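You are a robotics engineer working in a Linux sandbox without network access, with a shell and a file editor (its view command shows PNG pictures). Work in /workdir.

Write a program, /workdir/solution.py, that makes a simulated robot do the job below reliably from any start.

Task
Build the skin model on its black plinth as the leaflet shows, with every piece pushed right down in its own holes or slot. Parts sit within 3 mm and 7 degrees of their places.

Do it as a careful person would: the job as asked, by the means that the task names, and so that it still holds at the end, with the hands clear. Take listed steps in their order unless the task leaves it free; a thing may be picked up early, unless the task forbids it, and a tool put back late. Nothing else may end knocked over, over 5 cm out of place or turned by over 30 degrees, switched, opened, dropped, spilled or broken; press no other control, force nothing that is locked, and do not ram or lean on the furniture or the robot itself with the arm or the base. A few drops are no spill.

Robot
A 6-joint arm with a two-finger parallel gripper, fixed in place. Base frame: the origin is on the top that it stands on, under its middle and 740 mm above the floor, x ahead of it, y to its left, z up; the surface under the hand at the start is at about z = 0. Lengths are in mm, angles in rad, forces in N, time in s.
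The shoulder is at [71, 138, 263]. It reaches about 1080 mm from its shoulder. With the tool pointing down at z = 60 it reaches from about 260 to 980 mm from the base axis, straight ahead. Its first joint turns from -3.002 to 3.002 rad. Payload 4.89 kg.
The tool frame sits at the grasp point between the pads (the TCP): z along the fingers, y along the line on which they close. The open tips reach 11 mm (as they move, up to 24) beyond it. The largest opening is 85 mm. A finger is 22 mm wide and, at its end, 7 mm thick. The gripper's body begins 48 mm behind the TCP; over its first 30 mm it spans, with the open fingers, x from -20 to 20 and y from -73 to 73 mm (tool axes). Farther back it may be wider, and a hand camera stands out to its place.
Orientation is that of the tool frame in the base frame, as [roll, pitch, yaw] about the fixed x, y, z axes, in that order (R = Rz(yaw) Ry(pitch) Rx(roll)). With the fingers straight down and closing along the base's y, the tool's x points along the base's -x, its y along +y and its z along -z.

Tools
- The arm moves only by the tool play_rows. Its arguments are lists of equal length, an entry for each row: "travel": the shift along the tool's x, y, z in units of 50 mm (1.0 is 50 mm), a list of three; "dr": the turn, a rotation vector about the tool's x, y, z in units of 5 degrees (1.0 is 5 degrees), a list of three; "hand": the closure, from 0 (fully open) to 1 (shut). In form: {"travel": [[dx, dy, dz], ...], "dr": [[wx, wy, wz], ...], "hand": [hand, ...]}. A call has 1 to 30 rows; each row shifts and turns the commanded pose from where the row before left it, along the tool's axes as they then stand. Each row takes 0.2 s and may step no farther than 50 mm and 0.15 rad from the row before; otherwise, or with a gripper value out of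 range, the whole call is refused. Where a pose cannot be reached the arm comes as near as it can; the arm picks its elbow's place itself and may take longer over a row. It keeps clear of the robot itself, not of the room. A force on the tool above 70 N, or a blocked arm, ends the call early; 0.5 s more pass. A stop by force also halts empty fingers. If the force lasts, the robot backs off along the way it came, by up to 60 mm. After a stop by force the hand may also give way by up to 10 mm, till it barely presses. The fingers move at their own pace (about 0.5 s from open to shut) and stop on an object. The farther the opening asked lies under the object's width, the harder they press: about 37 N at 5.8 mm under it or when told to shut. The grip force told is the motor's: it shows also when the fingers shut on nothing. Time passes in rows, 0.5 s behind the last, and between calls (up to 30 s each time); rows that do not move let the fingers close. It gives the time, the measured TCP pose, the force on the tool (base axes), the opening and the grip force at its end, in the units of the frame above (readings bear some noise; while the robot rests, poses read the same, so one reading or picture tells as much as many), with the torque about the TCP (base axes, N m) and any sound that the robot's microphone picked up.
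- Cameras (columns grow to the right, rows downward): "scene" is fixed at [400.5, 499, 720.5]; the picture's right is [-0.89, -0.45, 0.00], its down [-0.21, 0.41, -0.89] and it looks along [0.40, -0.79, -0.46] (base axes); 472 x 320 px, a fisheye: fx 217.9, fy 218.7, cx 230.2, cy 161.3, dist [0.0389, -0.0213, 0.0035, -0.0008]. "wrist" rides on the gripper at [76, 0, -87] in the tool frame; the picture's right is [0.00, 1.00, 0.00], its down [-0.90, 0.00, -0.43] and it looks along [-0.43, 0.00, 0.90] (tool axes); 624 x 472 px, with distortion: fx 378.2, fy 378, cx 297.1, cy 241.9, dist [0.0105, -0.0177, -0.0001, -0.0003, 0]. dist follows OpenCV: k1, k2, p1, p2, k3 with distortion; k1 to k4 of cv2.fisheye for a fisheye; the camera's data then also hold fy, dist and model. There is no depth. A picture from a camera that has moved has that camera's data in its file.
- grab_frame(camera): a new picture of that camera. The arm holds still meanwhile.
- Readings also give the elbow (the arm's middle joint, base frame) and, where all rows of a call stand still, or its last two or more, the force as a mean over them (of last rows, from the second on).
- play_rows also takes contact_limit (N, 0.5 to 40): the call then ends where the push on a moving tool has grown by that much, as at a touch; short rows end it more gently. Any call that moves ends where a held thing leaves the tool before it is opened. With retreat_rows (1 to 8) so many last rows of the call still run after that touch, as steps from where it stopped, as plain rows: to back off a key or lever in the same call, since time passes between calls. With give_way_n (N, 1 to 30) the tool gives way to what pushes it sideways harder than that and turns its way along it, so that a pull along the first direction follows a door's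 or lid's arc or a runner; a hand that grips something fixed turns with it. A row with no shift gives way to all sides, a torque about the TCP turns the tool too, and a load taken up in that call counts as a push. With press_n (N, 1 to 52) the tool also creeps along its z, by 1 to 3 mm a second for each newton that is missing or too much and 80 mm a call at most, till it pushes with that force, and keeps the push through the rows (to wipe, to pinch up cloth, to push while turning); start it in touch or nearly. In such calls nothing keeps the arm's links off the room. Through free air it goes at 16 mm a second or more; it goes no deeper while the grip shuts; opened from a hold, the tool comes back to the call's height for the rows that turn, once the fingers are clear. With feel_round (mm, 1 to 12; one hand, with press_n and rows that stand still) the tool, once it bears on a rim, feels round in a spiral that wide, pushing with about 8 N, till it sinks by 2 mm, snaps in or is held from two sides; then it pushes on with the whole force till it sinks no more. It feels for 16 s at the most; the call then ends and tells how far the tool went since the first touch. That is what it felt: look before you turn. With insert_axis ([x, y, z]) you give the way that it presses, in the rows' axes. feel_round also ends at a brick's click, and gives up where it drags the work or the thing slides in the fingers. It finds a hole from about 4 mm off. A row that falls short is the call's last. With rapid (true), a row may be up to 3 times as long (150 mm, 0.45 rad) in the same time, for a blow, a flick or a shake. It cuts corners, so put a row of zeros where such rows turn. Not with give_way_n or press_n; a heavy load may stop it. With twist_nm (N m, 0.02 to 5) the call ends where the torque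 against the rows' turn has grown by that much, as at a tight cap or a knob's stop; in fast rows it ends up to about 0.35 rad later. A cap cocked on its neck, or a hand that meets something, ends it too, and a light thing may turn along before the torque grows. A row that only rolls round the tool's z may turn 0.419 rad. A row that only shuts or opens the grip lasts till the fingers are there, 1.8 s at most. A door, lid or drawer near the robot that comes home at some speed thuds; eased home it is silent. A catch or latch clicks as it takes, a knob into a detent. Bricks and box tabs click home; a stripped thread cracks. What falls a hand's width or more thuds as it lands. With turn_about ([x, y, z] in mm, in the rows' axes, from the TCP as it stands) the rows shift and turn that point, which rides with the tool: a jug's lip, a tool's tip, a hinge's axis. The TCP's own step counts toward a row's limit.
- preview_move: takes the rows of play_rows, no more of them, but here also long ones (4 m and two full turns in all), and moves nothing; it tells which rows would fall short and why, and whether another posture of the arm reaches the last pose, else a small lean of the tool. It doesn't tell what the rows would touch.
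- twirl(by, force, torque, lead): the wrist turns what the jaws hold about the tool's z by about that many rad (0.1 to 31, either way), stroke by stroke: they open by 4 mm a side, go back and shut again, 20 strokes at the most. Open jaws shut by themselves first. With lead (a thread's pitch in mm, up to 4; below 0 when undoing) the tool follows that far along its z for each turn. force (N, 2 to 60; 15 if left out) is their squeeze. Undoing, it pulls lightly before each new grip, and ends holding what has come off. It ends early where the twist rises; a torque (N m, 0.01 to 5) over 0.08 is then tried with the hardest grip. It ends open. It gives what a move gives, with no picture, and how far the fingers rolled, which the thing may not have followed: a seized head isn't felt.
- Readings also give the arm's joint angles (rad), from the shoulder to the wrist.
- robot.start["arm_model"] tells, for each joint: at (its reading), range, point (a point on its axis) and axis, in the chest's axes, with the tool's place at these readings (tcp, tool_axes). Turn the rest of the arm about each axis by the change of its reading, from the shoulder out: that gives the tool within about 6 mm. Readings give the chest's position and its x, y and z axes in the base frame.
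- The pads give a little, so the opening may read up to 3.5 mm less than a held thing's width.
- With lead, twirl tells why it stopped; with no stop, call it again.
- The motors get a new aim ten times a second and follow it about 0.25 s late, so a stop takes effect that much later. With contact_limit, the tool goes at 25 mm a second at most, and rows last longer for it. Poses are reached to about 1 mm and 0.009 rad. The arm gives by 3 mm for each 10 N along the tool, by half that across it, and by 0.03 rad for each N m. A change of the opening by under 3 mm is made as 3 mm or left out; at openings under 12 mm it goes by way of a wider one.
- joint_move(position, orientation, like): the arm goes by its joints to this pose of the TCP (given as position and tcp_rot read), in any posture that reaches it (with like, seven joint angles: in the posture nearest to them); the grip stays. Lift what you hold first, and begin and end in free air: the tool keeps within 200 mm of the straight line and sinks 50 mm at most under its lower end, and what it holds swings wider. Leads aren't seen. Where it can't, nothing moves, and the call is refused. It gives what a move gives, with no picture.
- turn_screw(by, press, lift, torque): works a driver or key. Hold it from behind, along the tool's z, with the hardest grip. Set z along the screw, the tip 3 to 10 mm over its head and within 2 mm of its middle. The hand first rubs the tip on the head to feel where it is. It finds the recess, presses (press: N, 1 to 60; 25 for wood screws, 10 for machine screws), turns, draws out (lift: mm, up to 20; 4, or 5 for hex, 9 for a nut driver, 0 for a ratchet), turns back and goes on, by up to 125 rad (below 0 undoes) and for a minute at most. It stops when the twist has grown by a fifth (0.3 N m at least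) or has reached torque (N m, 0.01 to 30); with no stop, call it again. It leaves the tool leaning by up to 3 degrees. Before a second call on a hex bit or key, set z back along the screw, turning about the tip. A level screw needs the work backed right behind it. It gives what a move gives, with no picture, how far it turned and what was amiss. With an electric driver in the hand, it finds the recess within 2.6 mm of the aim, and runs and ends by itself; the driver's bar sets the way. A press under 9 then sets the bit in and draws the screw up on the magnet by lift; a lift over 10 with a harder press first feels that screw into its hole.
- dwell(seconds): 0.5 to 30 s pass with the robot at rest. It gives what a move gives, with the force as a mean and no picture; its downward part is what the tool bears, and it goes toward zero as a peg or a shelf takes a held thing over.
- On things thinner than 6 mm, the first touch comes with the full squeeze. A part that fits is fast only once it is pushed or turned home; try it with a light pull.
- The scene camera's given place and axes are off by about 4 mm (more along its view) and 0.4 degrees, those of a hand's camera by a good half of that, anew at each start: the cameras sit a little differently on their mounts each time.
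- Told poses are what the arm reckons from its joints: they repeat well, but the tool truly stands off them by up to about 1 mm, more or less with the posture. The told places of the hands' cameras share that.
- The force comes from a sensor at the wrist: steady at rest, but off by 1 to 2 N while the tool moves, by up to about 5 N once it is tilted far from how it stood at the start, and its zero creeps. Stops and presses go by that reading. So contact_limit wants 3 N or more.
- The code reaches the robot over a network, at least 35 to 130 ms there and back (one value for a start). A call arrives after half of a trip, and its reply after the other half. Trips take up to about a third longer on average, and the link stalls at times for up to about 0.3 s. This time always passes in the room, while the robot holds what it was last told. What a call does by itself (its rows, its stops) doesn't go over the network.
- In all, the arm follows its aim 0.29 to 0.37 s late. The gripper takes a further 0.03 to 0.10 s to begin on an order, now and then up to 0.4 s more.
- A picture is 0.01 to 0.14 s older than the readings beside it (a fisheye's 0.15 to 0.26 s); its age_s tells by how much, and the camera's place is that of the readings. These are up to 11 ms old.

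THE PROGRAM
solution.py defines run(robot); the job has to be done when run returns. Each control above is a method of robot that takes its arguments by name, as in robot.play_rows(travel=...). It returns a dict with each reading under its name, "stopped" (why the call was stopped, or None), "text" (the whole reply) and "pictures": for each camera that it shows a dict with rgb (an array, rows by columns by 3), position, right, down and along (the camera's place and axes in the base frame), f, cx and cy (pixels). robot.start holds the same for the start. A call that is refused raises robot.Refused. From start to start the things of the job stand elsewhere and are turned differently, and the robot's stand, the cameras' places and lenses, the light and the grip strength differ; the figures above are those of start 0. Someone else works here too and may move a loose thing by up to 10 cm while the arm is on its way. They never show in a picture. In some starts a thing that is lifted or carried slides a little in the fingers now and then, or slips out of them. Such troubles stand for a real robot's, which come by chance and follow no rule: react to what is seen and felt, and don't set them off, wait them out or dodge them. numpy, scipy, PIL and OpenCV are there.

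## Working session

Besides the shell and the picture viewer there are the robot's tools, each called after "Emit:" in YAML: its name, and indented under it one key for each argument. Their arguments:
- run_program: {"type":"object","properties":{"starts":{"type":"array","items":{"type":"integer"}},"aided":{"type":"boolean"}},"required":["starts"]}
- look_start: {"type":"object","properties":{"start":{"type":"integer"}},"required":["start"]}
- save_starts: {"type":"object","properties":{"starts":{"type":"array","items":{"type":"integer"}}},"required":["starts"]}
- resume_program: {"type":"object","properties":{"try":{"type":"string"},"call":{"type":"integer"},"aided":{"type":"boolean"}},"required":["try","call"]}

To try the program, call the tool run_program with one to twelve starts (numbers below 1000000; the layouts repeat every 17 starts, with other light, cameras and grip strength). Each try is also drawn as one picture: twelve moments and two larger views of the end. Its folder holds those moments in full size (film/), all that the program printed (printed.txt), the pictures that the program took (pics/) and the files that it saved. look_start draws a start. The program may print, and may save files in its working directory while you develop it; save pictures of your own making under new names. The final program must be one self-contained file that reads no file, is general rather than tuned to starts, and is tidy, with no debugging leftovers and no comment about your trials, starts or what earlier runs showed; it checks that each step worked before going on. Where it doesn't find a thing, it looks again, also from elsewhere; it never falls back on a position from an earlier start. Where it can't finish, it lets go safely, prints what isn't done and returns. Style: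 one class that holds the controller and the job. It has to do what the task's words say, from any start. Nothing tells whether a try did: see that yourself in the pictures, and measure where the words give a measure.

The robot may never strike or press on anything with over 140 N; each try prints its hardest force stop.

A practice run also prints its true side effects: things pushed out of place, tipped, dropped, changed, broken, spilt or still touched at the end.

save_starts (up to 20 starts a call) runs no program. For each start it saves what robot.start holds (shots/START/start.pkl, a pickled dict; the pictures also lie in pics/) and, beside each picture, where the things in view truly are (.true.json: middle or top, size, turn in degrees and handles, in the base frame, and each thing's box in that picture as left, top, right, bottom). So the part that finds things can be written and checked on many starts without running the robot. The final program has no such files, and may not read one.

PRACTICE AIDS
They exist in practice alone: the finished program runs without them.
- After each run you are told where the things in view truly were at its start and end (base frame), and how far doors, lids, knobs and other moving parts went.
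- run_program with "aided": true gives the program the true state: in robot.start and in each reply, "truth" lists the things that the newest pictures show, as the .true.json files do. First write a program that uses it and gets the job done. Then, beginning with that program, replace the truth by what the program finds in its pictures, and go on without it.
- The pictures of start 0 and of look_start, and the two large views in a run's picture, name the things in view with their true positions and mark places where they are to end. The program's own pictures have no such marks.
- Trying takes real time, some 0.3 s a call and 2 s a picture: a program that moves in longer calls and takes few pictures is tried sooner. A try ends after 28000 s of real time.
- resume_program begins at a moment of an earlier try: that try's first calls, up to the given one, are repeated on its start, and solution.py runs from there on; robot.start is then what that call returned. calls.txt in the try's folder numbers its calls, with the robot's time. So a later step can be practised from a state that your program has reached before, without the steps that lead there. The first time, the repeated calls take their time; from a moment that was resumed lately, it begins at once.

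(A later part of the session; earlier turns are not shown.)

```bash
        """The tool pose that has the held piece at this pose."""
        return frame @ self.held.spin @ inverse(self.held.pose)

    def check_hold(self, view):
        """Finds how the piece sits in the fingers now, in case it has slid."""
        form, frame, axes = self.shapes[self.held.name], view.tool @ self.held.pose, view.tool[:3, :3]
        view.load = []
        kept = fit(form, frame, [view], [], (0.3, 0.15, 0.3, 0.2, 0.6, 0.2), (3, 2, 2), axes)
        slid = fit(form, frame, [view], [], (3, 0.15, 3, 0.2, 8, 0.2), (16, 10, 6, 4, 3, 2, 2), axes)
        best = slid if slid.match > kept.match + 0.08 else kept
        if best.match > MATCH:
            self.held.pose = inverse(view.tool) @ best.pose
        view.load = solids_at(form, view.tool @ self.held.pose)

    def release(self):
        name, frame = self.held.name, self.tool @ self.held.pose
        self.set_gap(self.widest_gap(self.tool, self.held.width, self.room()))
        self.held, self.poses[name], self.since[name] = None, frame, len(self.views)
        self.rise(45)

    def set_down(self, frame):
        """Lays the held piece down at a pose."""
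        self.travel(moved(self.tool_for(frame), 25 * Z))
        self.check_hold(self.snap())
        self.settle(moved(self.tool_for(frame), 10 * Z))
        self.lower(self.tool_for(frame)[2, 3] - 3, 3.5)
        self.release()

    def insert(self):
        """Brings the held piece over its holes, pushes it home and lets go."""
        name = self.held.name
        form, carrier = self.shapes[name], SEATS[name][0]
        self.travel(moved(self.tool_for(self.seat(name)), (form.entry + 14) * Z))
        for _ in range(4):
            view = self.snap()
            self.check_hold(view)
            if not self.confirm(carrier, [view]):
                self.locate("plinth")
                self.travel(moved(self.tool_for(self.seat(name)), (form.entry + 14) * Z))
                continue
            goal = self.tool_for(self.seat(name))
            self.settle(moved(goal, (form.entry + 5) * Z))
            left = self.lower(goal[2, 3] - 2) - 2
            if left > 2.5:
                self.press(12, feel_round=4)
                left = self.lower(goal[2, 3] - 2) - 2
            if left < 2.5:
                self.press(15)
                self.release()
                return
            self.rise(form.entry + 14 - left)
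        raise RuntimeError(f"the {name} does not go into its place")

    def resting_places(self, name):
        """Poses in the layer tray, the roomiest first, in which a piece may be laid down for a new grasp."""
        form, tray = self.shapes[name], self.poses["layer tray"]
        others = self.solids(name, "layer tray") + solids_at(self.shapes["layer tray"], tray)[1:]
        places = []
        for tilt, yaw in product(RESTS[form.kind][:2], range(0, 360, 45)):
            axes = turn(Z, yaw) @ turn(Y if form.kind == "vessel" else X, tilt)
            foot = -axes @ form.middle * (1, 1, 0) + (4 - (form.points @ axes.T)[:, 2].min()) * Z
            frames = tray @ np.array([pose(foot + point, axes) for point in patch(0, 0, 0, 120, 160, 5, 3)])
            gaps = clearance(carry(frames, form.points), 0, others, 80.0).min(1)
            if gaps.max() > 5:
                places.append(frames[gaps.argmax()])
        return places

    def plan_move(self, name):
        """A grasp that takes a piece to its seat or, failing that, to a resting place from which one does."""
        plan = partial(plan_transfer, self.shapes[name], self.grasps[name], room=self.room(name))
        best, rest = plan(self.poses[name], self.seat(name)), None
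        if best is None:
            least = np.inf
            for place in self.resting_places(name):
                first = plan(self.poses[name], place, limit=least - 3)
                second = first and plan(place, self.seat(name), limit=least - first.cost)
                if second:
                    best, rest, least = first, place, first.cost + second.cost
        if best is None:
            raise RuntimeError(f"the {name} cannot be grasped where it lies")
        return best, rest

    def slide_leaflet(self, target):
        """Takes the leaflet by its top edge and slides it along the table."""
        form = self.shapes["leaflet"]
        self.locate("leaflet")
        source = self.poses["leaflet"]
        plan = plan_transfer(form, self.grasps["leaflet"], source, target, self.room("leaflet"))
        if plan is None:
            raise RuntimeError("the leaflet cannot be grasped")
        tool = source @ plan.pick
        self.set_gap(40)
        self.travel(tool @ pose(-50 * Z))
        if not self.move([[tool]], 5.0, contact_limit=5):
            self.move([[tool @ pose(-50 * Z)]])
            raise RuntimeError("the fingers missed the leaflet")
        self.set_gap(0)
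        self.move([[moved(self.aim, (target - source)[:3, 3] * (1, 1, 0))]], 5.0, contact_limit=8)
        self.set_gap(40)
        self.poses["leaflet"], self.since["leaflet"] = self.tool @ inverse(plan.pick), len(self.views)
        self.move([[self.aim @ pose(-50 * Z)]], 15.0)
        self.locate("leaflet")

    def leaflet_aside(self):
        """Where the leaflet should stand to let the shoulder pass, or None if it does so already."""
        frame, form = self.poses["leaflet"], self.shapes["leaflet"]
        if self.span(frame) == (-np.pi, np.pi):
            return None
        others = STAND + self.solids("leaflet")
        wanted = min(clearance(carry(frame, form.points), 0, others).min() - 1, 15)
        for size, yaw in product(range(10, 170, 10), (0, 180, 15, 165, -15, -165, 30, 150)):
            shift = frame[:3, :3] @ turn(Z, yaw) @ X
            way = np.array([moved(frame, shift * part) for part in np.linspace(0, size + 8, 8)])
            if (self.span(moved(frame, shift * size)) == (-np.pi, np.pi)
                    and clearance(carry(way, form.points), 0, others).min() > wanted):
                return way[-1]
        return None

    # ------------------------------------------------------------ building

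    def put_in(self, name):
        """Brings one piece to its seat. Gives whether it is seen to be there."""
        carrier = SEATS[name][0]
        for _ in range(8):
            try:
                if not self.held:
                    views = self.locate(name)
                    if np.linalg.norm(self.poses[name][:3, 3] - self.seat(name)[:3, 3]) < 10:
                        self.confirm(carrier, views)
                    if self.is_seated(name):
                        self.built.append(name)
                        return True
                    plan, rest = self.plan_move(name)
                    self.grasp(name, plan)
                    self.lift()
                    if rest is not None:
                        self.set_down(rest)
                        continue
                self.insert()
            except RuntimeError as trouble:
                print(f"Trying again: {trouble}.")
        return False

    def build(self):
        self.survey()
        self.study_layers(4)
        self.study_small_pieces()
        home, aside = self.poses["leaflet"], self.leaflet_aside()
        if aside is not None:
            self.slide_leaflet(aside)
        self.study_layers(3)
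        self.locate("plinth")
        for name in SEATS:
            if not self.put_in(name):
                print(f"Not done: {name}")
                break
        if aside is not None:
            self.slide_leaflet(home)


def run(robot):
    SkinModelBuilder(robot).build()
E
sed -i 's/^from functools import lru_cache/from functools import lru_cache, partial/' src/a_geometry.py
python3 - <<'E'
p='/workdir/trailer.py'; s=open(p).read()
a=s.index("_wrap('search'"); b=s.index("def run(robot)")
s=s[:a]+'''_wrap('search',lambda s,a,o,b,h:f"{a[0]} {o} {_d(s.poses[a[0]],s.shapes[a[0]]) if o else ''} best {max([r.match for r in _last[-6:]],default=0):.2f}")
_wrap('calibrate',lambda s,a,o,b,h:_e(np.eye(4),s.mount))
_wrap('confirm',lambda s,a,o,b,h:f"{a[0]} {o} v{len(s.views)-1} {_d(s.poses[a[0]],s.shapes[a[0]])} {_e(b[a[0]],s.poses[a[0]])} {_m()}")
_wrap('check_hold',lambda s,a,o,b,h:f"v{len(s.views)-1} gap {s.gap} foot(tool) {np.round(s.held.pose[:3,3]-h.pose[:3,3],2)} rot {np.round(np.degrees(twist(h.pose,s.held.pose)),2)} {_m(2)} slid {np.round((inverse(s.tool)@_last[-1].pose)[:3,3]-h.pose[:3,3],1)} {np.degrees(twist(h.pose,inverse(s.tool)@_last[-1].pose))[1]:.1f}")
_wrap('settle',lambda s,a,o,b,h:f"{np.round(s.tool[:3,3]-a[0][:3,3],2)} {np.round(np.degrees(twist(a[0],s.tool)),2)}")
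_wrap('lower',lambda s,a,o,b,h:f"left {o:.1f} F {s.force}")
_wrap('grasp',lambda s,a,o,b,h:f"{a[0]} gap {s.gap} lean {angle_between(s.tool[:3,2],-Z):.0f} cost {a[1].cost:.1f} tool {_d(a[1].pick)}")
_wrap('release',lambda s,a,o,b,h:f"{h.name} {_e(s.seat(h.name)@h.spin,s.poses[h.name])}")
_wrap('is_seated',lambda s,a,o,b,h:f"{a[0]} {o} v{len(s.views)-1} mid {np.round(carry(inverse(s.seat(a[0]))@s.poses[a[0]],s.shapes[a[0]].middle)-s.shapes[a[0]].middle,1)} tilt {angle_between(s.poses[a[0]][:3,2],Z):.1f} t={_R[0].last['time_s']} real {_tm.time()-_T0:.0f}" if np.linalg.norm(s.poses[a[0]][:3,3]-s.seat(a[0])[:3,3])<30 else None)
_wrap('leaflet_aside',lambda s,a,o,b,h:f"span {np.round(s.span(s.poses['leaflet']),2)} {None if o is None else _e(s.poses['leaflet'],o)}")
def print(*a,_p=print,**k):
    if 'file' not in k: _log('PRINT',*a)
    _p(*a,**k)
'''+s[b:]
open(p,'w').write(s)
E
sh mkdev.sh; cat > t11.py <<'E'
from off import *
import sys,os
for run in sys.argv[1:]:
    run=os.path.basename(run); b,L=builder(run); T=latest_truth(L); out=[]; t0=time.time()
    for k,v in enumerate(b.views): v.number=k
    for n in list(b.poses):
        if n not in FIXTURES: del b.poses[n]
    for n in LAYERS: b.search(n,b.views[4:10],b.middle('layer tray'),220)
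    for n in SMALL[::-1]: b.search(n,b.views[-4:],b.middle('parts tray'),300)
    for n in SEATS:
        if n not in b.poses: out.append(n+' MISSING'); continue
        m=b.middle(n); t=T.get(n) if 'hair' not in n else min(T['hairs'],key=lambda t:np.linalg.norm(t['centre']-m))
        e=m-t['centre']; tl=angle_between(b.poses[n][:3,2],Z); dy=(heading(b.poses[n])-t['yaw']+180)%360-180
        if np.linalg.norm(e)>2.5 or abs(tl-t['tilt'])>5 or (n in LAYERS and abs(dy)>2): out.append(f"{n} {np.round(e,1)} tilt {tl:.0f}/{t['tilt']} dyaw {dy:.0f}")
    print(run,round(time.time()-t0),'; '.join(out),flush=True)
E
python3 t11.py runs/011*
```

```text
1389 skin.py
011_start1 13 epidermis tab MISSING
011_start2 12 nerve ending [-0.5  0.8  2.7] tilt 0/0 dyaw -16
011_start4 15 
011_start5 15 vein [-1.3  1.2 -1.4] tilt 10/0 dyaw 0; nerve ending [-1.  -0.5  3.7] tilt 0/0 dyaw -179; epidermis tab MISSING
011_start6 14 mole [-3.2  1.5 -0.2] tilt 0/35 dyaw 59
011_start8 14 nerve ending [ 0.9 -0.   3. ] tilt 0/0 dyaw 152
```

```bash
cd /workdir && ls && wc -l src/* && cat src/a_geometry.py src/b_shapes.py
```

```text
__pycache__
c1.py
cal3.npy
cmp.py
dev.py
explore.py
lay.py
m1.py
m2.py
m3.py
m4.py
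m5.py
m6.py
mk.py
mkdev.sh
mont.py
off.py
pics
runs
shots
skin.py
solution.py
src
start0
t1.py
t10.py
t11.py
t2.py
t3.py
t4.py
t5.py
t6.py
t7.py
t8.py
t9.py
trailer.py
v
vis0.py
   85 src/a_geometry.py
  252 src/b_shapes.py
   87 src/c_arm.py
  241 src/d_vision.py
  186 src/e_planning.py
  538 src/f_job.py
 1389 total
"""Builds the skin model on its plinth, step by step as its leaflet shows.

Every thing has a shape model that is fitted to the wrist camera's pictures. Grasps and paths are
planned round these shapes. Lengths are in mm, forces in N; a pose is a 4 x 4 matrix in the base frame.
"""
from functools import lru_cache, partial
from itertools import product
from types import SimpleNamespace as Record

import cv2
import numpy as np
from scipy.spatial.transform import Rotation

X, Y, Z = np.eye(3)
DOWN = np.diag([-1.0, 1.0, -1.0])


# ---------------------------------------------------------------- poses

def turn(axis, degrees):
    return Rotation.from_rotvec(np.radians(degrees) * np.asarray(axis, float)).as_matrix()


def pose(position=(0, 0, 0), axes=np.eye(3)):
    result = np.eye(4)
    result[:3, :3], result[:3, 3] = axes, position
    return result


def flat(x, y, z=0.0, yaw=0.0):
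    return pose((x, y, z), turn(Z, yaw))


def moved(frame, shift):
    result = frame.copy()
    result[..., :3, 3] += shift
    return result


def carry(frame, points):
    """Points given in a frame, or in a stack of frames, expressed in the parent frame."""
    points = np.asarray(points, float)
    origin = frame[..., :3, 3] if points.ndim == 1 else frame[..., None, :3, 3]
    return points @ np.swapaxes(frame[..., :3, :3], -1, -2) + origin


def inverse(frame):
    return np.linalg.inv(frame)


def twist(start, end):
    """Rotation vector, in base axes, that takes the first pose's axes to the second's."""
    return Rotation.from_matrix(end[:3, :3] @ start[:3, :3].T).as_rotvec()


def stepped(frame, shift, rotation, pivot):
    axes = Rotation.from_rotvec(rotation).as_matrix()
    return pose(axes @ (frame[:3, 3] - pivot) + pivot + shift, axes @ frame[:3, :3])


def paced(path, step):
    """Poses at even steps along a path of poses, its first left out."""
    moves = [(b[:3, 3] - a[:3, 3], twist(a, b)) for a, b in zip(path, path[1:])]
    lengths = np.array([max(np.linalg.norm(shift) / step, np.linalg.norm(rotation) / 0.14, 1e-6)
                        for shift, rotation in moves])
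    ends, poses = np.cumsum(lengths), []
    for along in np.linspace(0, ends[-1], int(np.ceil(ends[-1] - 1e-3)) + 1)[1:]:
        k = min(np.searchsorted(ends, along), len(moves) - 1)
        share = 1 - (ends[k] - along) / lengths[k]
        poses.append(stepped(path[k], share * moves[k][0], share * moves[k][1], path[k][:3, 3]))
    return poses


def unit(vectors):
    return vectors / np.maximum(np.linalg.norm(vectors, axis=-1, keepdims=True), 1e-9)


def angle_between(a, b):
    return np.degrees(np.arccos(np.clip(np.sum(unit(a) * unit(b), axis=-1), -1, 1)))


def heading(frame):
    return np.degrees(np.arctan2(frame[1, 0], frame[0, 0]))


# ---------------------------------------------------------------- shapes
# A shape has solids (for clearance), outlines (convex point sets whose edges are sought in pictures),
# probes (colour samples that pick it out on the table) and, if it is handled, grips.

def box(x, y, low, high, length, width, axes=np.eye(3)):
    half = np.array([length, width, high - low]) / 2
    return Record(frame=pose((x, y, (low + high) / 2), axes), half=half, round=False)


def rod(x, y, low, high, radius, axes=np.eye(3)):
    solid = box(x, y, low, high, 2 * radius, 2 * radius, axes)
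    solid.round = True
    return solid


def corners(solid):
    return carry(solid.frame, np.array(list(product((-1, 1), repeat=3))) * solid.half)


def skin(solid, spacing=14.0):
    """Points spread over a solid's surface."""
    grid = np.array(list(product(*(np.linspace(-1, 1, int(2 * h / spacing) + 3) for h in solid.half))))
    grid = grid[np.abs(grid).max(1) == 1]
    if solid.round:
        grid[:, :2] /= np.maximum(np.linalg.norm(grid[:, :2], axis=1, keepdims=True), 1)
    return carry(solid.frame, grid * solid.half)


def lathe(profile, x=0.0, y=0.0, count=24):
    angles = np.linspace(0, 2 * np.pi, count, endpoint=False)
    return np.array([(x + radius * np.cos(a), y + radius * np.sin(a), z) for radius, z in profile for a in angles])


def patch(x, y, z, length, width, across=2, along=2):
    return np.array([(x + a, y + b, z) for a in np.linspace(-length, length, along) / 2
                     for b in np.linspace(-width, width, across) / 2])


def border(z, length, width, count=6):
    points = patch(0, 0, z, length, width, count, count)
    return points[np.abs(points[:, :2] / (length / 2, width / 2)).max(1) > 0.999]


def outline(points, colour, joined=False, face=False, weight=1.0):
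    """Joined outlines make up one silhouette; a face is seen only from above."""
    return Record(points=points, colour=colour, joined=joined, face=face, weight=weight)


def grip(frame, width, contact, foci, tilts, depths, shifts=(0,), cost=0.0):
    """Fingers close along a frame's y, on contact points (x, z), with their tips round one of the foci (x, z)."""
    return Record(frame=frame, width=width, contact=np.insert(np.array(contact, float), 1, 0, axis=1),
                  ways=list(product(foci, tilts, depths, shifts)), cost=cost)


def shape(kind, solids, outlines, probes, grips=(), symmetry=1, colour=None, entry=0.0):
    points = np.vstack([skin(solid) for solid in solids])
    return Record(kind=kind, small=kind in ("plug", "vessel", "hair", "tab"), solids=solids, outlines=outlines,
                  probes=probes, grips=grips, symmetry=symmetry, colour=colour, entry=entry, points=points,
                  middle=(points.min(0) + points.max(0)) / 2, size=np.ptp(points, axis=0))


def layer(colour, length, height, holes, entry):
    outlines = [outline(patch(0, 0, height, length, 56, 2, 6), "any", face=True, weight=0.5)]
    outlines += [outline(lathe([(radius, height)], x, y), "shade", face=True) for x, y, radius in holes]
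    probes = [("hole", np.array([(x, y, height) for x, y, _ in holes]), 0.6),
              (colour, patch(0, 0, height, length - 16, 36, 3, 7), 0.4),
              (colour, border(height, length + 24, 80), -0.2)]
    contact = list(product(np.arange(-70, 41, 2), np.arange(1, height, 2)))
    balance = (holes[0][0] + holes[1][0]) / 4
    grips = [grip(flat(0, 0, 0, yaw), 56, [(sign * x, z) for x, z in contact], [(sign * (balance + offset), height)],
                  range(-60, 61, 10), (5, 8, 11, 16, 22), cost=(offset / 20) ** 2)
             for yaw, sign in ((0, 1), (180, -1)) for offset in (0, -10, 10, 20, 32)]
    return shape("layer", [box(0, 0, 0, height, length, 56)], outlines, probes, grips, 1, colour, entry)


def blob_probes(colour, ring):
    return [(colour, lathe([(4, 0)], count=6), 1.0), (colour, lathe([(ring, 0)], count=12), -0.8)]


def plug(colour, profile):
    """A round piece on a single peg."""
    top, radius = profile[-1][1], max(r for r, _ in profile)
    waist = [z for r, z in profile if r == radius]
    outlines = [outline(lathe(profile), colour, True), outline(lathe([(3.5, 0), (3.5, 12)]), colour, True)]
    spine = np.arange(waist[0], waist[-1] + 0.1, 0.5)
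    foci = [(0, z) for z in np.linspace(waist[0] + 2, waist[-1] - 2, 2 if top < 30 else 3)]
    grips = [grip(pose(), 2 * radius, [(0, z) for z in spine], foci, range(-180, 180, 15), (2, 5, 8, 12), (-6, 0, 6))]
    return shape("plug", [rod(0, 0, 12, top, radius), rod(0, 0, 0, 12, 3.5)], outlines, blob_probes(colour, 32),
                 grips, 24, colour, 12.0)


def vessel(colour):
    lying = turn(X, 90)
    rail = box(0, 0, 12, 16, 10, 44)
    outlines = [outline(carry(pose((0, 0, 21.5), lying), lathe([(7.5, -27), (7.5, 27)])), colour, True),
                outline(corners(rail), colour, True)]
    outlines += [outline(lathe([(2, 0), (2.5, 1), (2.5, 12)], 0, y), colour, True) for y in (-14, 14)]
    solids = [rod(0, 0, -5.5, 48.5, 7.5, lying), rail, rod(0, -14, 0, 12, 2.6), rod(0, 14, 0, 12, 2.6)]
    grips = [grip(pose(), 54, lathe([(6, 0)])[:, :2] + (0, 21.5), [(0, 21.5)], range(-180, 180, 10), (-2, 1, 4, 7),
                  (-5, 0, 5)),
             grip(flat(0, 0, 0, 90), 15, [(x, 21.5) for x in range(-26, 27)], [(x, 21.5) for x in (-10, 0, 10)],
                  range(-45, 46, 15), (3, 6), cost=4.0)]
    return shape("vessel", solids, outlines, blob_probes(colour, 45), grips, 2, colour, 12.0)


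def hair():
    outlines = [outline(lathe([(3.5, 4), (3.5, 86), (2.6, 96), (0.8, 106)]), "hair", True),
                outline(lathe([(2.5, 0), (4.2, 3), (4.2, 6), (3.5, 9)]), "hair", True)]
    grips = [grip(pose(), 7, [(0, z) for z in range(56, 87)], [(0, 76)], range(-90, 91, 15), (2, 6, 11, 16), (-6, 0, 6))]
    return shape("hair", [rod(0, 0, 0, 106, 3.6)], outlines, blob_probes("hair", 70), grips, 24, "hair", 54.0)


def tab(colour):
    solids = [box(0, 0, 15, 36, 46, 6), box(0, 0, 0, 15, 16, 6)]
    grips = [grip(flat(0, 0, 0, 90), 46, list(product((-2, 2), range(16, 36))), [(0, 27)], range(-90, 91, 10), (-3, 0, 3, 6, 9),
                  (-5, 0, 5)),
             grip(pose(), 6, list(product(range(-22, 23, 2), range(16, 36, 2))), [(0, 27)], range(-60, 61, 15), (2, 8),
                  cost=2.0)]
    return shape("tab", solids, [outline(corners(solid), colour, True) for solid in solids],
                 blob_probes(colour, 40), grips, 2, colour, 12.0)


PLINTH_TOP, SLOT_TOP, POST_TOP = 18.0, 30.0, 99.0
SLOTS, SLOT_ROW = (-78.0, 12.0, 90.0), -45.0
POSTS, POST_ROW = (-113.0, -41.0), 35.0


def plinth():
    slab = box(0, 0, 0, PLINTH_TOP, 280, 125)
    solids = [slab] + [rod(x, POST_ROW, PLINTH_TOP, POST_TOP, 3.8) for x in POSTS]
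    solids += [box(x, SLOT_ROW, PLINTH_TOP, SLOT_TOP, 26, 16) for x in SLOTS]
    outlines = [outline(corners(box(0, 0, -2, PLINTH_TOP - 1.5, 279, 124.2)), "shade", weight=0.4)]
    for x in SLOTS:
        outlines += [outline(patch(x, SLOT_ROW, SLOT_TOP, 25.8, 16), "light", face=True),
                     outline(patch(x, SLOT_ROW, SLOT_TOP, 17, 6.9), "shade", face=True)]
    probes = [("grey", patch(0, 10, 12, 260, 85, 4, 8), 0.4), ("grey", patch(0, -45, 12, 260, 24, 2, 4), 0.2),
              ("grey", border(12, 305, 150), -0.4), ("glint", np.array([(x, SLOT_ROW, SLOT_TOP) for x in SLOTS]), 0.4)]
    return shape("plinth", solids, outlines, probes)


def tray_solids(length, width):
    solids = [box(0, 0, 0, 4, length, width)]
    solids += [box(0, side * (width / 2 - 2), 0, 14, length, 4) for side in (-1, 1)]
    return solids + [box(side * (length / 2 - 2), 0, 0, 14, 4, width) for side in (-1, 1)]


def tray_outline(length, width, colour):
    rim = [lathe([(10, 2), (10, 13)], x, y, 12) for x, y, _ in patch(0, 0, 0, length - 21, width - 21)]
    return outline(np.vstack(rim), colour)


HAIR_RACK, TAB_RACK = [(x, 75, 4) for x in (-70, -35, 0)], [(x, 32, 4) for x in (-70, -5, 60)]


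def parts_tray():
    racks = [box(0, -15, 4, 18, 180, 36), box(58.5, -72, 4, 18.5, 75, 56), box(-35, 75, 4, 36, 110, 30)]
    solids = tray_solids(220, 220) + racks + [box(x, y, 4, 15, 27, 16.5) for x, y, _ in TAB_RACK]
    outlines = [tray_outline(220, 220, "teal")] + [outline(corners(rack), "grey") for rack in racks]
    probes = [("teal", patch(-45, -70, 10, 90, 50, 3, 4), 0.4), ("teal", patch(65, 78, 10, 60, 36, 2, 3), 0.3),
              ("teal", border(10, 208, 208), 0.3), ("teal", border(10, 250, 250), -0.4),
              ("teal", np.vstack([patch(0, -15, 18, 160, 16, 2, 5), patch(58, -72, 18, 50, 36)]), -0.4)]
    return shape("tray", solids, outlines, probes)


def layer_tray():
    probes = [("grey", border(10, 268, 238, 9), 1.0), ("grey", border(10, 304, 274, 9), -1.0)]
    return shape("tray", tray_solids(280, 250), [tray_outline(280, 250, "grey")], probes)


def leaflet():
    board = box(0, -19.5, -20, 285, 420, 4, turn(X, -29.7))
    solids = [board, box(0, 10, 0, 4, 420, 175)]
    solids += [box(x, y, 0, top, 4, 40) for x in (-126, 126) for y, top in ((-20, 130), (20, 160), (65, 120))]
    probes = [("white", carry(board.frame, patch(0, 0, h, 390, 0, 1, 9)), 0.25) for h in (-138, -50, 50, 138)]
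    probes += [("white", patch(0, -115, 0, 390, 0, 1, 9), -0.4)]
    probes += [("white", carry(board.frame, patch(0, 0, h, 460, 0, 1, 2)), -0.2) for h in (-138, 0, 138)]
    grips = [grip(board.frame @ flat(0, 0, 0, yaw), 4, list(product(range(-99, 100, 3), range(110, 152, 3))),
                  [(x, 152.5) for x in (0, -40, 40, -80, 80)], (0, -20, 20), (22,)) for yaw in (0, 180)]
    return shape("leaflet", solids, [outline(corners(board), "white")], probes, grips)


def catalogue():
    """The shape of each thing, by name."""
    def holes(middle, *rows):
        return [(x - middle, y, radius) for xs, y, radius in rows for x in xs]

    posts, hairs = (POSTS, 14, 4.2), ((-105, -78, -51), -13, 4.6)
    shapes = {
        "leaflet": leaflet(), "plinth": plinth(), "parts tray": parts_tray(), "layer tray": layer_tray(),
        "fat layer": layer("yellow", 250, 30, holes(0, posts, ((75, 108), 14, 3.1), ((75, 108), -14, 3.1)), 81.0),
        "dermis layer": layer("pink", 175, 40, holes(-37.5, posts, hairs, ((-7, 35), -13, 4.1), ((14,), 11, 4.1)), 51.0),
        "epidermis layer": layer("beige", 95, 14, holes(-77.5, posts, hairs, ((-77,), 14, 4.1)), 11.0),
        "artery": vessel("red"), "vein": vessel("blue"),
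        "nerve ending": plug("green", [(8.4, 12), (8.4, 30), (6.5, 34.5), (4, 37.5), (1, 39)]),
        "oil gland": plug("orange", [(6.5, 12), (8.6, 15), (8.6, 33), (6, 36)]),
        "sweat gland": plug("purple", [(7.5, 12), (8.4, 14), (8.4, 34), (6, 36.5)]),
        "mole": plug("brown", [(8.5, 12), (8.5, 20), (7, 22.5), (3.5, 25)]),
        "epidermis tab": tab("beige"), "dermis tab": tab("pink"), "fat tab": tab("yellow")}
    return shapes | dict.fromkeys(STEPS[5], hair())


# The leaflet's steps. Each piece has a carrier, and the place of its foot in the carrier's frame.
STEPS = [
    {"fat layer": ("plinth", (0, POST_ROW - 14, PLINTH_TOP))},
    {"dermis layer": ("plinth", (-37.5, POST_ROW - 14, PLINTH_TOP + 30))},
    {"epidermis layer": ("plinth", (-77.5, POST_ROW - 14, PLINTH_TOP + 70))},
    {"artery": ("fat layer", (75, 0, 18)), "vein": ("fat layer", (108, 0, 18))},
    {"mole": ("epidermis layer", (0.5, 14, 2)), "oil gland": ("dermis layer", (30.5, -13, 28)),
     "nerve ending": ("dermis layer", (51.5, 11, 28)), "sweat gland": ("dermis layer", (72.5, -13, 28))},
    {"first hair": ("epidermis layer", (-27.5, -13, -40)), "second hair": ("epidermis layer", (-0.5, -13, -40)),
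     "third hair": ("epidermis layer", (26.5, -13, -40))},
    {name: ("plinth", (x, SLOT_ROW, PLINTH_TOP)) for name, x in zip(("epidermis tab", "dermis tab", "fat tab"), SLOTS)}]
SEATS = {name: seat for step in STEPS for name, seat in step.items()}


def solids_at(form, frame):
    return [Record(frame=frame @ solid.frame, half=solid.half, round=solid.round) for solid in form.solids]


def clearance(points, radii, solids, limit=30.0):
    """Distance, up to limit, from each sphere to the nearest solid."""
    cloud = points.reshape(-1, 3).astype(np.float32)
    reach = limit + np.max(radii)
    distance = np.full(len(cloud), reach, np.float32)
    low, high = cloud.min(0) - reach, cloud.max(0) + reach
    for solid in solids:
        centre, axes = solid.frame[:3, 3].astype(np.float32), solid.frame[:3, :3].astype(np.float32)
        extent = np.abs(axes) @ solid.half
        if np.any(centre + extent < low) or np.any(centre - extent > high):
            continue
        x, y, z = np.abs(axes.T @ (cloud - centre).T)
        half = solid.half.astype(np.float32)
        excess = [np.hypot(x, y) - half[0], z - half[2]] if solid.round else [x - half[0], y - half[1], z - half[2]]
        outside = np.sqrt(sum(np.maximum(e, 0) ** 2 for e in excess))
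        distance = np.minimum(distance, outside + np.minimum(np.maximum.reduce(excess), 0))
    return np.minimum(distance.reshape(points.shape[:-1]) - radii, limit)


def in_sight(eyes, points, solids):
    """Whether the line from each point to its eye passes all solids, taken as boxes."""
    eyes, points = np.broadcast_arrays(eyes, points)
    if not solids or not points.size:
        return np.ones(points.shape[:-1], bool)
    frames, half = inverse(np.array([s.frame for s in solids])), np.array([s.half for s in solids])[:, None]
    start = carry(frames, points.reshape(-1, 3))
    way = carry(frames, eyes.reshape(-1, 3)) - start
    way = np.where(np.abs(way) < 1e-6, 1e-6, way)
    a, b = (-half - start) / way, (half - start) / way
    enter, leave = np.minimum(a, b).max(-1), np.maximum(a, b).min(-1)
    return ~np.any((enter < leave) & (leave > 0.01) & (enter < 1), 0).reshape(points.shape[:-1])
```

```bash
cd /workdir && cat src/c_arm.py src/d_vision.py
```

```text
# ---------------------------------------------------------------- the arm

ROOT = np.array([60.0, 0.0, 263.0])
SIDE, UPPER, FORE, WRIST, HAND = 135.0, 425.0, 392.0, 100.0, 242.0
JOINT_LOW = np.array([-2.9, -1.5, 0.22, -1.05, 0.35, -2.98])
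JOINT_HIGH = np.array([2.9, 1.85, 2.75, 4.65, 2.8, 2.98])
OPEN = 85.0
CAMERA_PLACE = np.array([76.0, 0.0, -87.0])
SHOULDER = rod(0, 105, -105, 105, 60, turn(X, 90))


def joints_for(tools):
    """Joint angles (elbow up) for a stack of tool poses, and whether each is reached."""
    x, z = tools[..., :3, 0], tools[..., :3, 2]
    centre = tools[..., :3, 3] - HAND * z - ROOT
    radius = np.maximum(np.hypot(centre[..., 0], centre[..., 1]), SIDE)
    base = np.arctan2(centre[..., 1], centre[..., 0]) - np.arcsin(SIDE / radius)
    out = np.stack([np.cos(base), np.sin(base), 0 * base], -1)
    side = np.cross(Z, out)
    back = unit(np.cross(side, z))
    wrist = centre + WRIST * back
    ahead, up = np.sum(wrist * out, -1), wrist[..., 2]
    elbow = np.arccos(np.clip((ahead ** 2 + up ** 2 - UPPER ** 2 - FORE ** 2) / (2 * UPPER * FORE), -1, 1))
    shoulder = np.arctan2(ahead, up) - np.arctan2(FORE * np.sin(elbow), UPPER + FORE * np.cos(elbow))
    pitch = shoulder + elbow - np.arctan2(back[..., 2], -np.sum(back * out, -1))
    lean = np.arccos(np.clip(np.sum(side * z, -1), -1, 1))
    roll = np.arctan2(np.sum(np.cross(back, x) * z, -1), np.sum(back * x, -1))
    joints = np.stack([base, shoulder, elbow, (pitch + 1.35) % (2 * np.pi) - 1.35, lean, roll], -1)
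    return joints, np.all((joints > JOINT_LOW) & (joints < JOINT_HIGH), -1) & (radius > SIDE + 60)


def arm_at(joints):
    """Tool poses, and spheres (centres, radii) round the links, for a stack of joint angles."""
    base, shoulder, elbow, pitch, lean, roll = (joints[:, k, None] for k in range(6))
    out = np.cos(base) * X + np.sin(base) * Y
    side = np.cross(Z, out)
    bend = ROOT + UPPER * (np.sin(shoulder) * out + np.cos(shoulder) * Z)
    wrist = bend + FORE * (np.sin(shoulder + elbow) * out + np.cos(shoulder + elbow) * Z)
    back = -np.cos(shoulder + elbow - pitch) * out + np.sin(shoulder + elbow - pitch) * Z
    centre = wrist + SIDE * side - WRIST * back
    z = np.cos(lean) * side + np.sin(lean) * np.cross(back, side)
    x = np.cos(roll) * back + np.sin(roll) * np.cross(z, back)
    tools = np.tile(np.eye(4), (len(joints), 1, 1))
    tools[:, :3] = np.stack([x, np.cross(z, x), z, centre + HAND * z], -1)
    links = [(ROOT + (bend - ROOT) / 5 + SIDE * side, bend + SIDE * side, 10, 52),
             (bend - 10 * side, bend + 160 * side, 4, 62), (bend, wrist, 10, 46),
             (wrist - 25 * side, wrist + 100 * side, 4, 45), (centre + 125 * back, centre, 4, 45),
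             (centre - 25 * z, centre + 115 * z, 6, 42)]
    centres = np.stack([a + (b - a) * k / (count - 1) for a, b, count, _ in links for k in range(count)], 1)
    return tools, centres, np.array([radius for _, _, count, radius in links for _ in range(count)], float)


def tip_reach(gap):
    """How far the finger tips stand beyond the TCP at an opening."""
    return np.sqrt(57.15 ** 2 - (gap / 2 - 6) ** 2) - 32.3


@lru_cache(64)
def hand_spheres(gap):
    """Spheres (centres, radii) in the tool frame round the fingers, their links, the body and the camera."""
    pad, tip = gap / 2, tip_reach(gap)
    finger = [(x, pad + y, tip - z, 1) for x in (-10, -5, 0, 5, 10) for y in (1, 6) for z in (1, 5)]
    finger += [(x, pad + 3.5, tip - z, 3.5) for x in (-7.5, 7.5) for z in range(9, 38, 5)]
    finger += [(x, pad + 6, tip - z, 6) for x in (-3.5, 3.5) for z in range(14, 40, 6)]
    knee = np.array([pad + 24.5, tip - 50])
    knuckle = np.array([55 + 9 * gap / OPEN, -65 - 20 * (gap / OPEN) ** 2])
    hinge = np.array([pad + 7.5, tip - 44])
    for a, b, count, half_width, radius in ((hinge, knee, 3, 7, 7.5), (knee, knuckle, 6, 7, 9),
                                           (hinge, np.array([13, -77]), 4, 12, 7.5)):
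        finger += [(x, *(a + (b - a) * k / (count - 1)), radius)
                   for k in range(count) for x in (-half_width, half_width)]
    finger += [(0, 12, -68, 21), (0, 32, -82, 21)]
    body = [(0, 0, -122, 41), (-45, 10, -92, 19), (-45, -10, -92, 19), (-45, 0, -110, 21),
            (48, 0, -116, 12), (80, 8, -99, 21), (80, -8, -99, 21)]
    spheres = np.vstack([finger, np.array(finger) * (1, -1, 1, 1), body])
    return spheres[:, :3], spheres[:, 3]


def hand_outline(gap):
    """Convex blocks, in the tool frame, that cover the fingers as the wrist camera sees them."""
    pad, tip = gap / 2, tip_reach(gap)
    profiles = [(10, [(pad, tip - 1), (pad + 6, tip - 1), (pad + 12, tip - 10), (pad + 12, tip - 45), (pad, tip - 45)]),
                (15, [(pad + 1, tip - 38), (pad + 30, tip - 42), (75, -75), (pad + 1, -75)])]
    return [np.array([(x, sign * y, z) for x in (-half, half) for y, z in profile])
            for half, profile in profiles for sign in (1, -1)]


# ---------------------------------------------------------------- pictures

# Hue (degrees), saturation and value ranges of the materials.
COLOURS = {
    "red": ((-9, 10), (0.5, 2), (0.25, 2)), "blue": ((207, 252), (0.4, 2), (0.1, 2)),
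    "green": ((85, 145), (0.35, 2), (0.08, 2)), "purple": ((248, 300), (0.33, 2), (0.1, 2)),
    "orange": ((16, 44), (0.66, 2), (0.35, 2)), "brown": ((0, 27), (0.33, 2), (0.05, 0.68)),
    "hair": ((0, 32), (0.4, 2), (0.04, 0.48)), "teal": ((170, 198), (0.35, 2), (0.15, 2)),
    "yellow": ((46, 68), (0.26, 2), (0.3, 2)), "pink": ((-35, 9), (0.08, 0.65), (0.35, 2)),
    "beige": ((17, 52), (0.07, 0.62), (0.33, 2)), "wood": ((27, 56), (0.22, 0.66), (0.45, 2)),
    "white": ((-360, 360), (-1, 0.2), (0.45, 2)), "grey": ((-360, 360), (-1, 0.27), (-1, 0.72))}


def make_view(picture, tool, gap, mount):
    """A wrist picture with its camera; mount corrects the camera's told place."""
    rgb = cv2.GaussianBlur(np.asarray(picture["rgb"], np.float32) / 255, (0, 0), 0.7)
    axes = Rotation.from_matrix(np.array([picture[key] for key in ("right", "down", "along")]).T).as_matrix()
    told = pose(picture["position"], axes)
    return Record(rgb=rgb, told=told, camera=told @ mount, tool=tool, gap=gap, maps={}, load=[],
                  focal=np.array([picture["f"], picture["fy"]]), centre=np.array([picture["cx"], picture["cy"]]),
                  radial=np.array(picture["dist"], float)[:2])


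def project(view, points):
    """Pixels of points in the base frame; those behind or far beside the camera land outside the picture."""
    local = (points - view.camera[:3, 3]) @ view.camera[:3, :3]
    plane = local[..., :2] / np.maximum(local[..., 2:], 1.0)
    square = np.minimum(np.sum(plane ** 2, -1, keepdims=True), 1.5)
    return view.centre + view.focal * plane * (1 + view.radial[0] * square + view.radial[1] * square ** 2)


def sample(image, pixels):
    pixels = np.clip(pixels, -9, 9999).astype(np.float32)
    return cv2.remap(image, pixels[..., 0], pixels[..., 1], cv2.INTER_LINEAR)


def colour_map(view, colour):
    """How much each pixel looks like a material, from 0 to 1."""
    if colour not in view.maps:
        red = view.rgb[..., 0]
        if colour in ("light", "shade"):
            result = red if colour == "light" else 1 - red
        elif colour in ("hole", "glint"):
            kind = cv2.MORPH_BLACKHAT if colour == "hole" else cv2.MORPH_TOPHAT
            spots = np.clip(cv2.morphologyEx(red, kind, np.ones((19, 19))) / 0.4, 0, 1)
            result = cv2.dilate(spots, np.ones((5, 5)))
        else:
            hsv = cv2.cvtColor(view.rgb, cv2.COLOR_RGB2HSV)
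            middle = sum(COLOURS[colour][0]) / 2
            channels = ((hsv[..., 0] - middle + 180) % 360 - 180 + middle, hsv[..., 1], hsv[..., 2])
            result = np.ones_like(red)
            for channel, (low, high), soft in zip(channels, COLOURS[colour], (8, 0.12, 0.06)):
                result = result * np.clip(np.minimum(channel - low, high - channel) / soft + 0.5, 0, 1)
        view.maps[colour] = np.ascontiguousarray(result, np.float32)
    return view.maps[colour]


def blank_out(mask, view, points, margin):
    hull = cv2.convexHull(np.clip(project(view, points), -9999, 9999).astype(np.int32))
    cv2.fillConvexPoly(mask, hull, 0)
    cv2.polylines(mask, [hull], True, 0, 2 * margin + 1)


def open_map(view):
    """1 where the picture shows the room, 0 on the fingers and at its edge."""
    if "open" not in view.maps:
        mask = np.zeros(view.rgb.shape[:2], np.float32)
        mask[5:-5, 5:-5] = 1
        for block in hand_outline(view.gap):
            blank_out(mask, view, carry(view.tool, block), 10 if np.allclose(view.camera, view.told) else 3)
        view.maps["open"] = mask
    return view.maps["open"]


def edge_points(view, form, frame, blockers):
    """Points on the shape's visible outlines, with their outward picture normals and outline numbers."""
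    eye, found, hulls = view.camera[:3, 3], [], {}
    for number, part in enumerate(form.outlines):
        points = carry(frame, part.points)
        depth = (points - eye) @ view.camera[:3, 2]
        if depth.max() < 30 or (part.face and unit(eye - points[0]) @ frame[:3, 2] < 0.25):
            continue
        points = points[depth > 10]
        pixels = project(view, points)
        ring = cv2.convexHull(pixels.astype(np.float32), clockwise=False, returnPoints=False).ravel()
        if len(ring) < 3:
            continue
        following = np.roll(ring, -1)
        sides = pixels[following] - pixels[ring]
        lengths = np.maximum(np.linalg.norm(sides, axis=1), 1e-6)
        normals = sides[:, ::-1] * (1, -1) / lengths[:, None]
        ends = np.cumsum(lengths)
        count = int(np.clip(ends[-1] / 3, 10, 90) * np.clip(ends[-1] / 900, 1, 8))
        along = (np.arange(count) + 0.5) * ends[-1] / count
        side = np.searchsorted(ends, along)
        share = (1 - (ends[side] - along) / lengths[side])[:, None]
        near, far = (1 - share) / depth[depth > 10][ring[side], None], share / depth[depth > 10][following[side], None]
        found.append(((points[ring[side]] * near + points[following[side]] * far) / (near + far), normals[side],
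                      np.full(count, number)))
        if part.joined:
            hulls[number] = (normals, np.sum(normals * pixels[ring], 1))
    if not found:
        return np.zeros((0, 3)), np.zeros((0, 2)), np.zeros(0, int)
    points, normals, numbers = (np.concatenate(column) for column in zip(*found))
    pixels = project(view, points)
    keep = sample(open_map(view), pixels[None])[0] > 0.99
    for number, (planes, offsets) in hulls.items():
        keep &= (numbers == number) | ((pixels @ planes.T - offsets).max(1) > 1.5)
    keep[keep] = in_sight(eye, points[keep], blockers + view.load)
    return points[keep], normals[keep], numbers[keep]


def edge_offsets(view, form, pixels, normals, numbers, reach):
    """How far along each normal the shape's edge lies in the picture, and whether one was found."""
    steps = np.arange(-reach - 2.5, reach + 2.6, 0.5)
    tracks = pixels[:, None] + normals[:, None] * steps[:, None]
    profile = sample(view.rgb, tracks)
    slope = np.linalg.norm(profile[:, 2:] - profile[:, :-2], axis=-1)
    member = np.zeros(tracks.shape[:2], np.float32)
    colours = np.array([part.colour for part in form.outlines])[numbers]
    for colour in set(colours) - {"any"}:
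        member[colours == colour] = sample(colour_map(view, colour), tracks[colours == colour])
    if form.kind in ("plug", "vessel", "hair"):
        member = np.maximum(member, np.clip(1.1 - 5 * profile.max(-1), 0, 0.5))
    contrast = (member[:, :-10] + member[:, 2:-8] - member[:, 8:-2] - member[:, 10:]) / 2
    contrast[colours == "any"] = np.linalg.norm(profile[:, 2:-8] - profile[:, 8:-2], axis=-1)[colours == "any"]
    middle = slope[:, 4:-4]
    peak = (middle >= slope[:, 3:-5]) & (middle >= slope[:, 5:-3]) & (middle > 0.02) & (contrast > 0.12)
    peak &= sample(open_map(view), tracks[:, 5:-5]) > 0.99
    score = peak * np.sqrt(middle) * contrast / (1 + (steps[5:-5] / reach) ** 2)
    rows, best = np.arange(len(pixels)), score.argmax(1)
    before, at, after = (slope[rows, best + 4 + k] for k in (-1, 0, 1))
    fine = 0.25 * (after - before) / np.maximum(2 * at - before - after, 1e-6)
    return steps[best + 5] + np.clip(fine, -0.3, 0.3), score.max(1) > 0


def edge_equations(view, form, frame, blockers, reach):
    """Weighted rows for a small move of the shape and of the camera, and counts of matched and visible edge."""
    points, normals, numbers = edge_points(view, form, frame, blockers)
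    if len(points) < 6:
        return np.zeros((0, 6)), np.zeros((0, 6)), np.zeros(0), 0.0, 0.0
    offsets, found = edge_offsets(view, form, project(view, points), normals, numbers, reach)
    local = (points - view.camera[:3, 3]) @ view.camera[:3, :3]
    pull = np.c_[normals, -np.sum(normals * local[:, :2], 1) / local[:, 2]] * view.focal[0] / local[:, 2:]
    world = pull @ view.camera[:3, :3].T
    by_shape = np.c_[world, np.cross(points - carry(frame, form.middle), world)]
    by_camera = -np.c_[pull, np.cross(local, pull)]
    weight = np.array([part.weight for part in form.outlines])[numbers]
    root = np.sqrt(found * weight / (1 + (offsets / (0.3 * reach)) ** 2) / (0.25 + len(points) / 150))
    matched = np.sum(found / (1 + (offsets / 1.4) ** 4))
    return by_shape * root[:, None], by_camera * root[:, None], offsets * root, matched, float(len(points))


def prior_equations(form, frame, expected, spread, axes):
    """Rows that hold a pose near the expected one; spread is in mm and degrees, along and about axes."""
    rows = np.kron(np.eye(2), axes.T) / np.r_[spread[:3], np.radians(spread[3:])][:, None]
    return rows, rows @ np.r_[carry(expected, form.middle) - carry(frame, form.middle), twist(frame, expected)]


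def fit(form, frame, views, blockers, spread, reaches=(8, 5, 3, 2, 2), axes=np.eye(3), expected=None):
    """Fits a shape's pose to the pictures. Gives the pose, the share of its edge that matches, and how much is seen."""
    expected = frame if expected is None else expected
    for reach in reaches:
        rows, values = prior_equations(form, frame, expected, spread, axes)
        edges = [edge_equations(view, form, frame, blockers, reach) for view in views]
        rows, values = np.vstack([rows] + [e[0] for e in edges]), np.concatenate([values] + [e[2] for e in edges])
        step = np.linalg.solve(rows.T @ rows, rows.T @ values)
        frame = stepped(frame, step[:3], step[3:], carry(frame, form.middle))
    seen = sum(e[4] for e in edges)
    return Record(pose=frame, match=sum(e[3] for e in edges) / max(seen, 1), seen=seen,
                  matches=[e[3] / max(e[4], 1) for e in edges], counts=[e[4] for e in edges])


def table_map(views, colour, grid, covers):
    """Mean colour membership, over the views that show them, of a grid of points."""
    total, count = np.zeros(grid.shape[:2], np.float32), np.zeros(grid.shape[:2], np.float32)
    for view in views:
        mask = open_map(view).copy()
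        for points in covers:
            if np.min((points - view.camera[:3, 3]) @ view.camera[:3, 2]) > -100:
                blank_out(mask, view, points, 4)
        pixels = project(view, grid)
        shown = sample(mask, pixels)
        total += shown * sample(colour_map(view, colour), pixels)
        count += shown
    return total / np.maximum(count, 0.8)


def spot(form, views, centre, radius, covers, floors, count):
    """Best places (score, pose) for a shape's probes on the table within a square round centre."""
    cell = 2.5 if form.small else 4.0
    pad = int(max(np.linalg.norm(points[:, :2], axis=1).max() for _, points, _ in form.probes) / cell) + 2
    size = 2 * int(radius / cell) + 1
    ticks = (np.arange(size + 2 * pad) - size // 2 - pad) * cell
    grid = np.stack(np.meshgrid(centre[0] + ticks, centre[1] + ticks, [0.0], indexing="ij"), -1)[:, :, 0]
    options = list(product(floors, [0] if form.small else range(0, 360, 5)))
    maps, best, choice = {}, np.full((size, size), -9, np.float32), np.zeros((size, size), int)
    for number, (z, yaw) in enumerate(options):
        score = np.zeros_like(best)
        for colour, points, weight in form.probes:
            key = (colour, z + points[0, 2])
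            if key not in maps:
                maps[key] = table_map(views, colour, grid + key[1] * Z, covers)
            cells = np.rint((points @ turn(Z, yaw).T)[:, :2] / cell).astype(int) + pad
            score += sum(maps[key][i:i + size, j:j + size] for i, j in cells) * np.float32(weight / len(points))
        choice[score > best] = number
        best = np.maximum(best, score)
    places = []
    for _ in range(count):
        i, j = np.unravel_index(best.argmax(), best.shape)
        z, yaw = options[choice[i, j]]
        places.append((float(best[i, j]), flat(*grid[i + pad, j + pad, :2], z, yaw)))
        cv2.circle(best, (int(j), int(i)), int(35 / cell), -9, -1)
    return places


def blob_middle(form, views, middle, covers):
    """The middle of the volume near a point that has the shape's colour in the pictures."""
    reach = form.size.max() / 2 + 8
    ticks = np.linspace(-reach, reach, 27)
    ball = np.stack(np.meshgrid(ticks, ticks, ticks), -1).reshape(27, -1, 3)
    for _ in range(3):
        share = table_map(views, form.colour, middle + ball, covers)
        share *= (np.linalg.norm(ball, axis=-1) < reach) & (ball[..., 2] + middle[2] > 0)
        weights = np.maximum(share - 0.72 * share.max(), 1e-9)
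        middle = middle + np.tensordot(weights, ball, 2) / weights.sum()
    return middle


RESTS = {"plug": (0, 90, 180), "vessel": (0, 81), "hair": (90,), "tab": (90,), "layer": (0,)}


def resting_axes(form):
    """Ways in which a small piece may stand, lean or lie."""
    if form.kind == "vessel":
        return [turn(Z, yaw) @ turn(Y, tilt) for tilt in (0, 35, -35, 81, -81, 120, -120) for yaw in range(0, 180, 30)]
    tilts = {"plug": (35, 90, 140), "hair": (90, 70), "tab": (0, 90)}[form.kind]
    leaning = [turn(Z, yaw) @ turn(X, tilt) for tilt in tilts for yaw in range(0, 360, 15 if form.kind == "hair" else 30)]
    return leaning + [turn(X, tilt) for tilt in (0, 180) if form.kind == "plug"]
```

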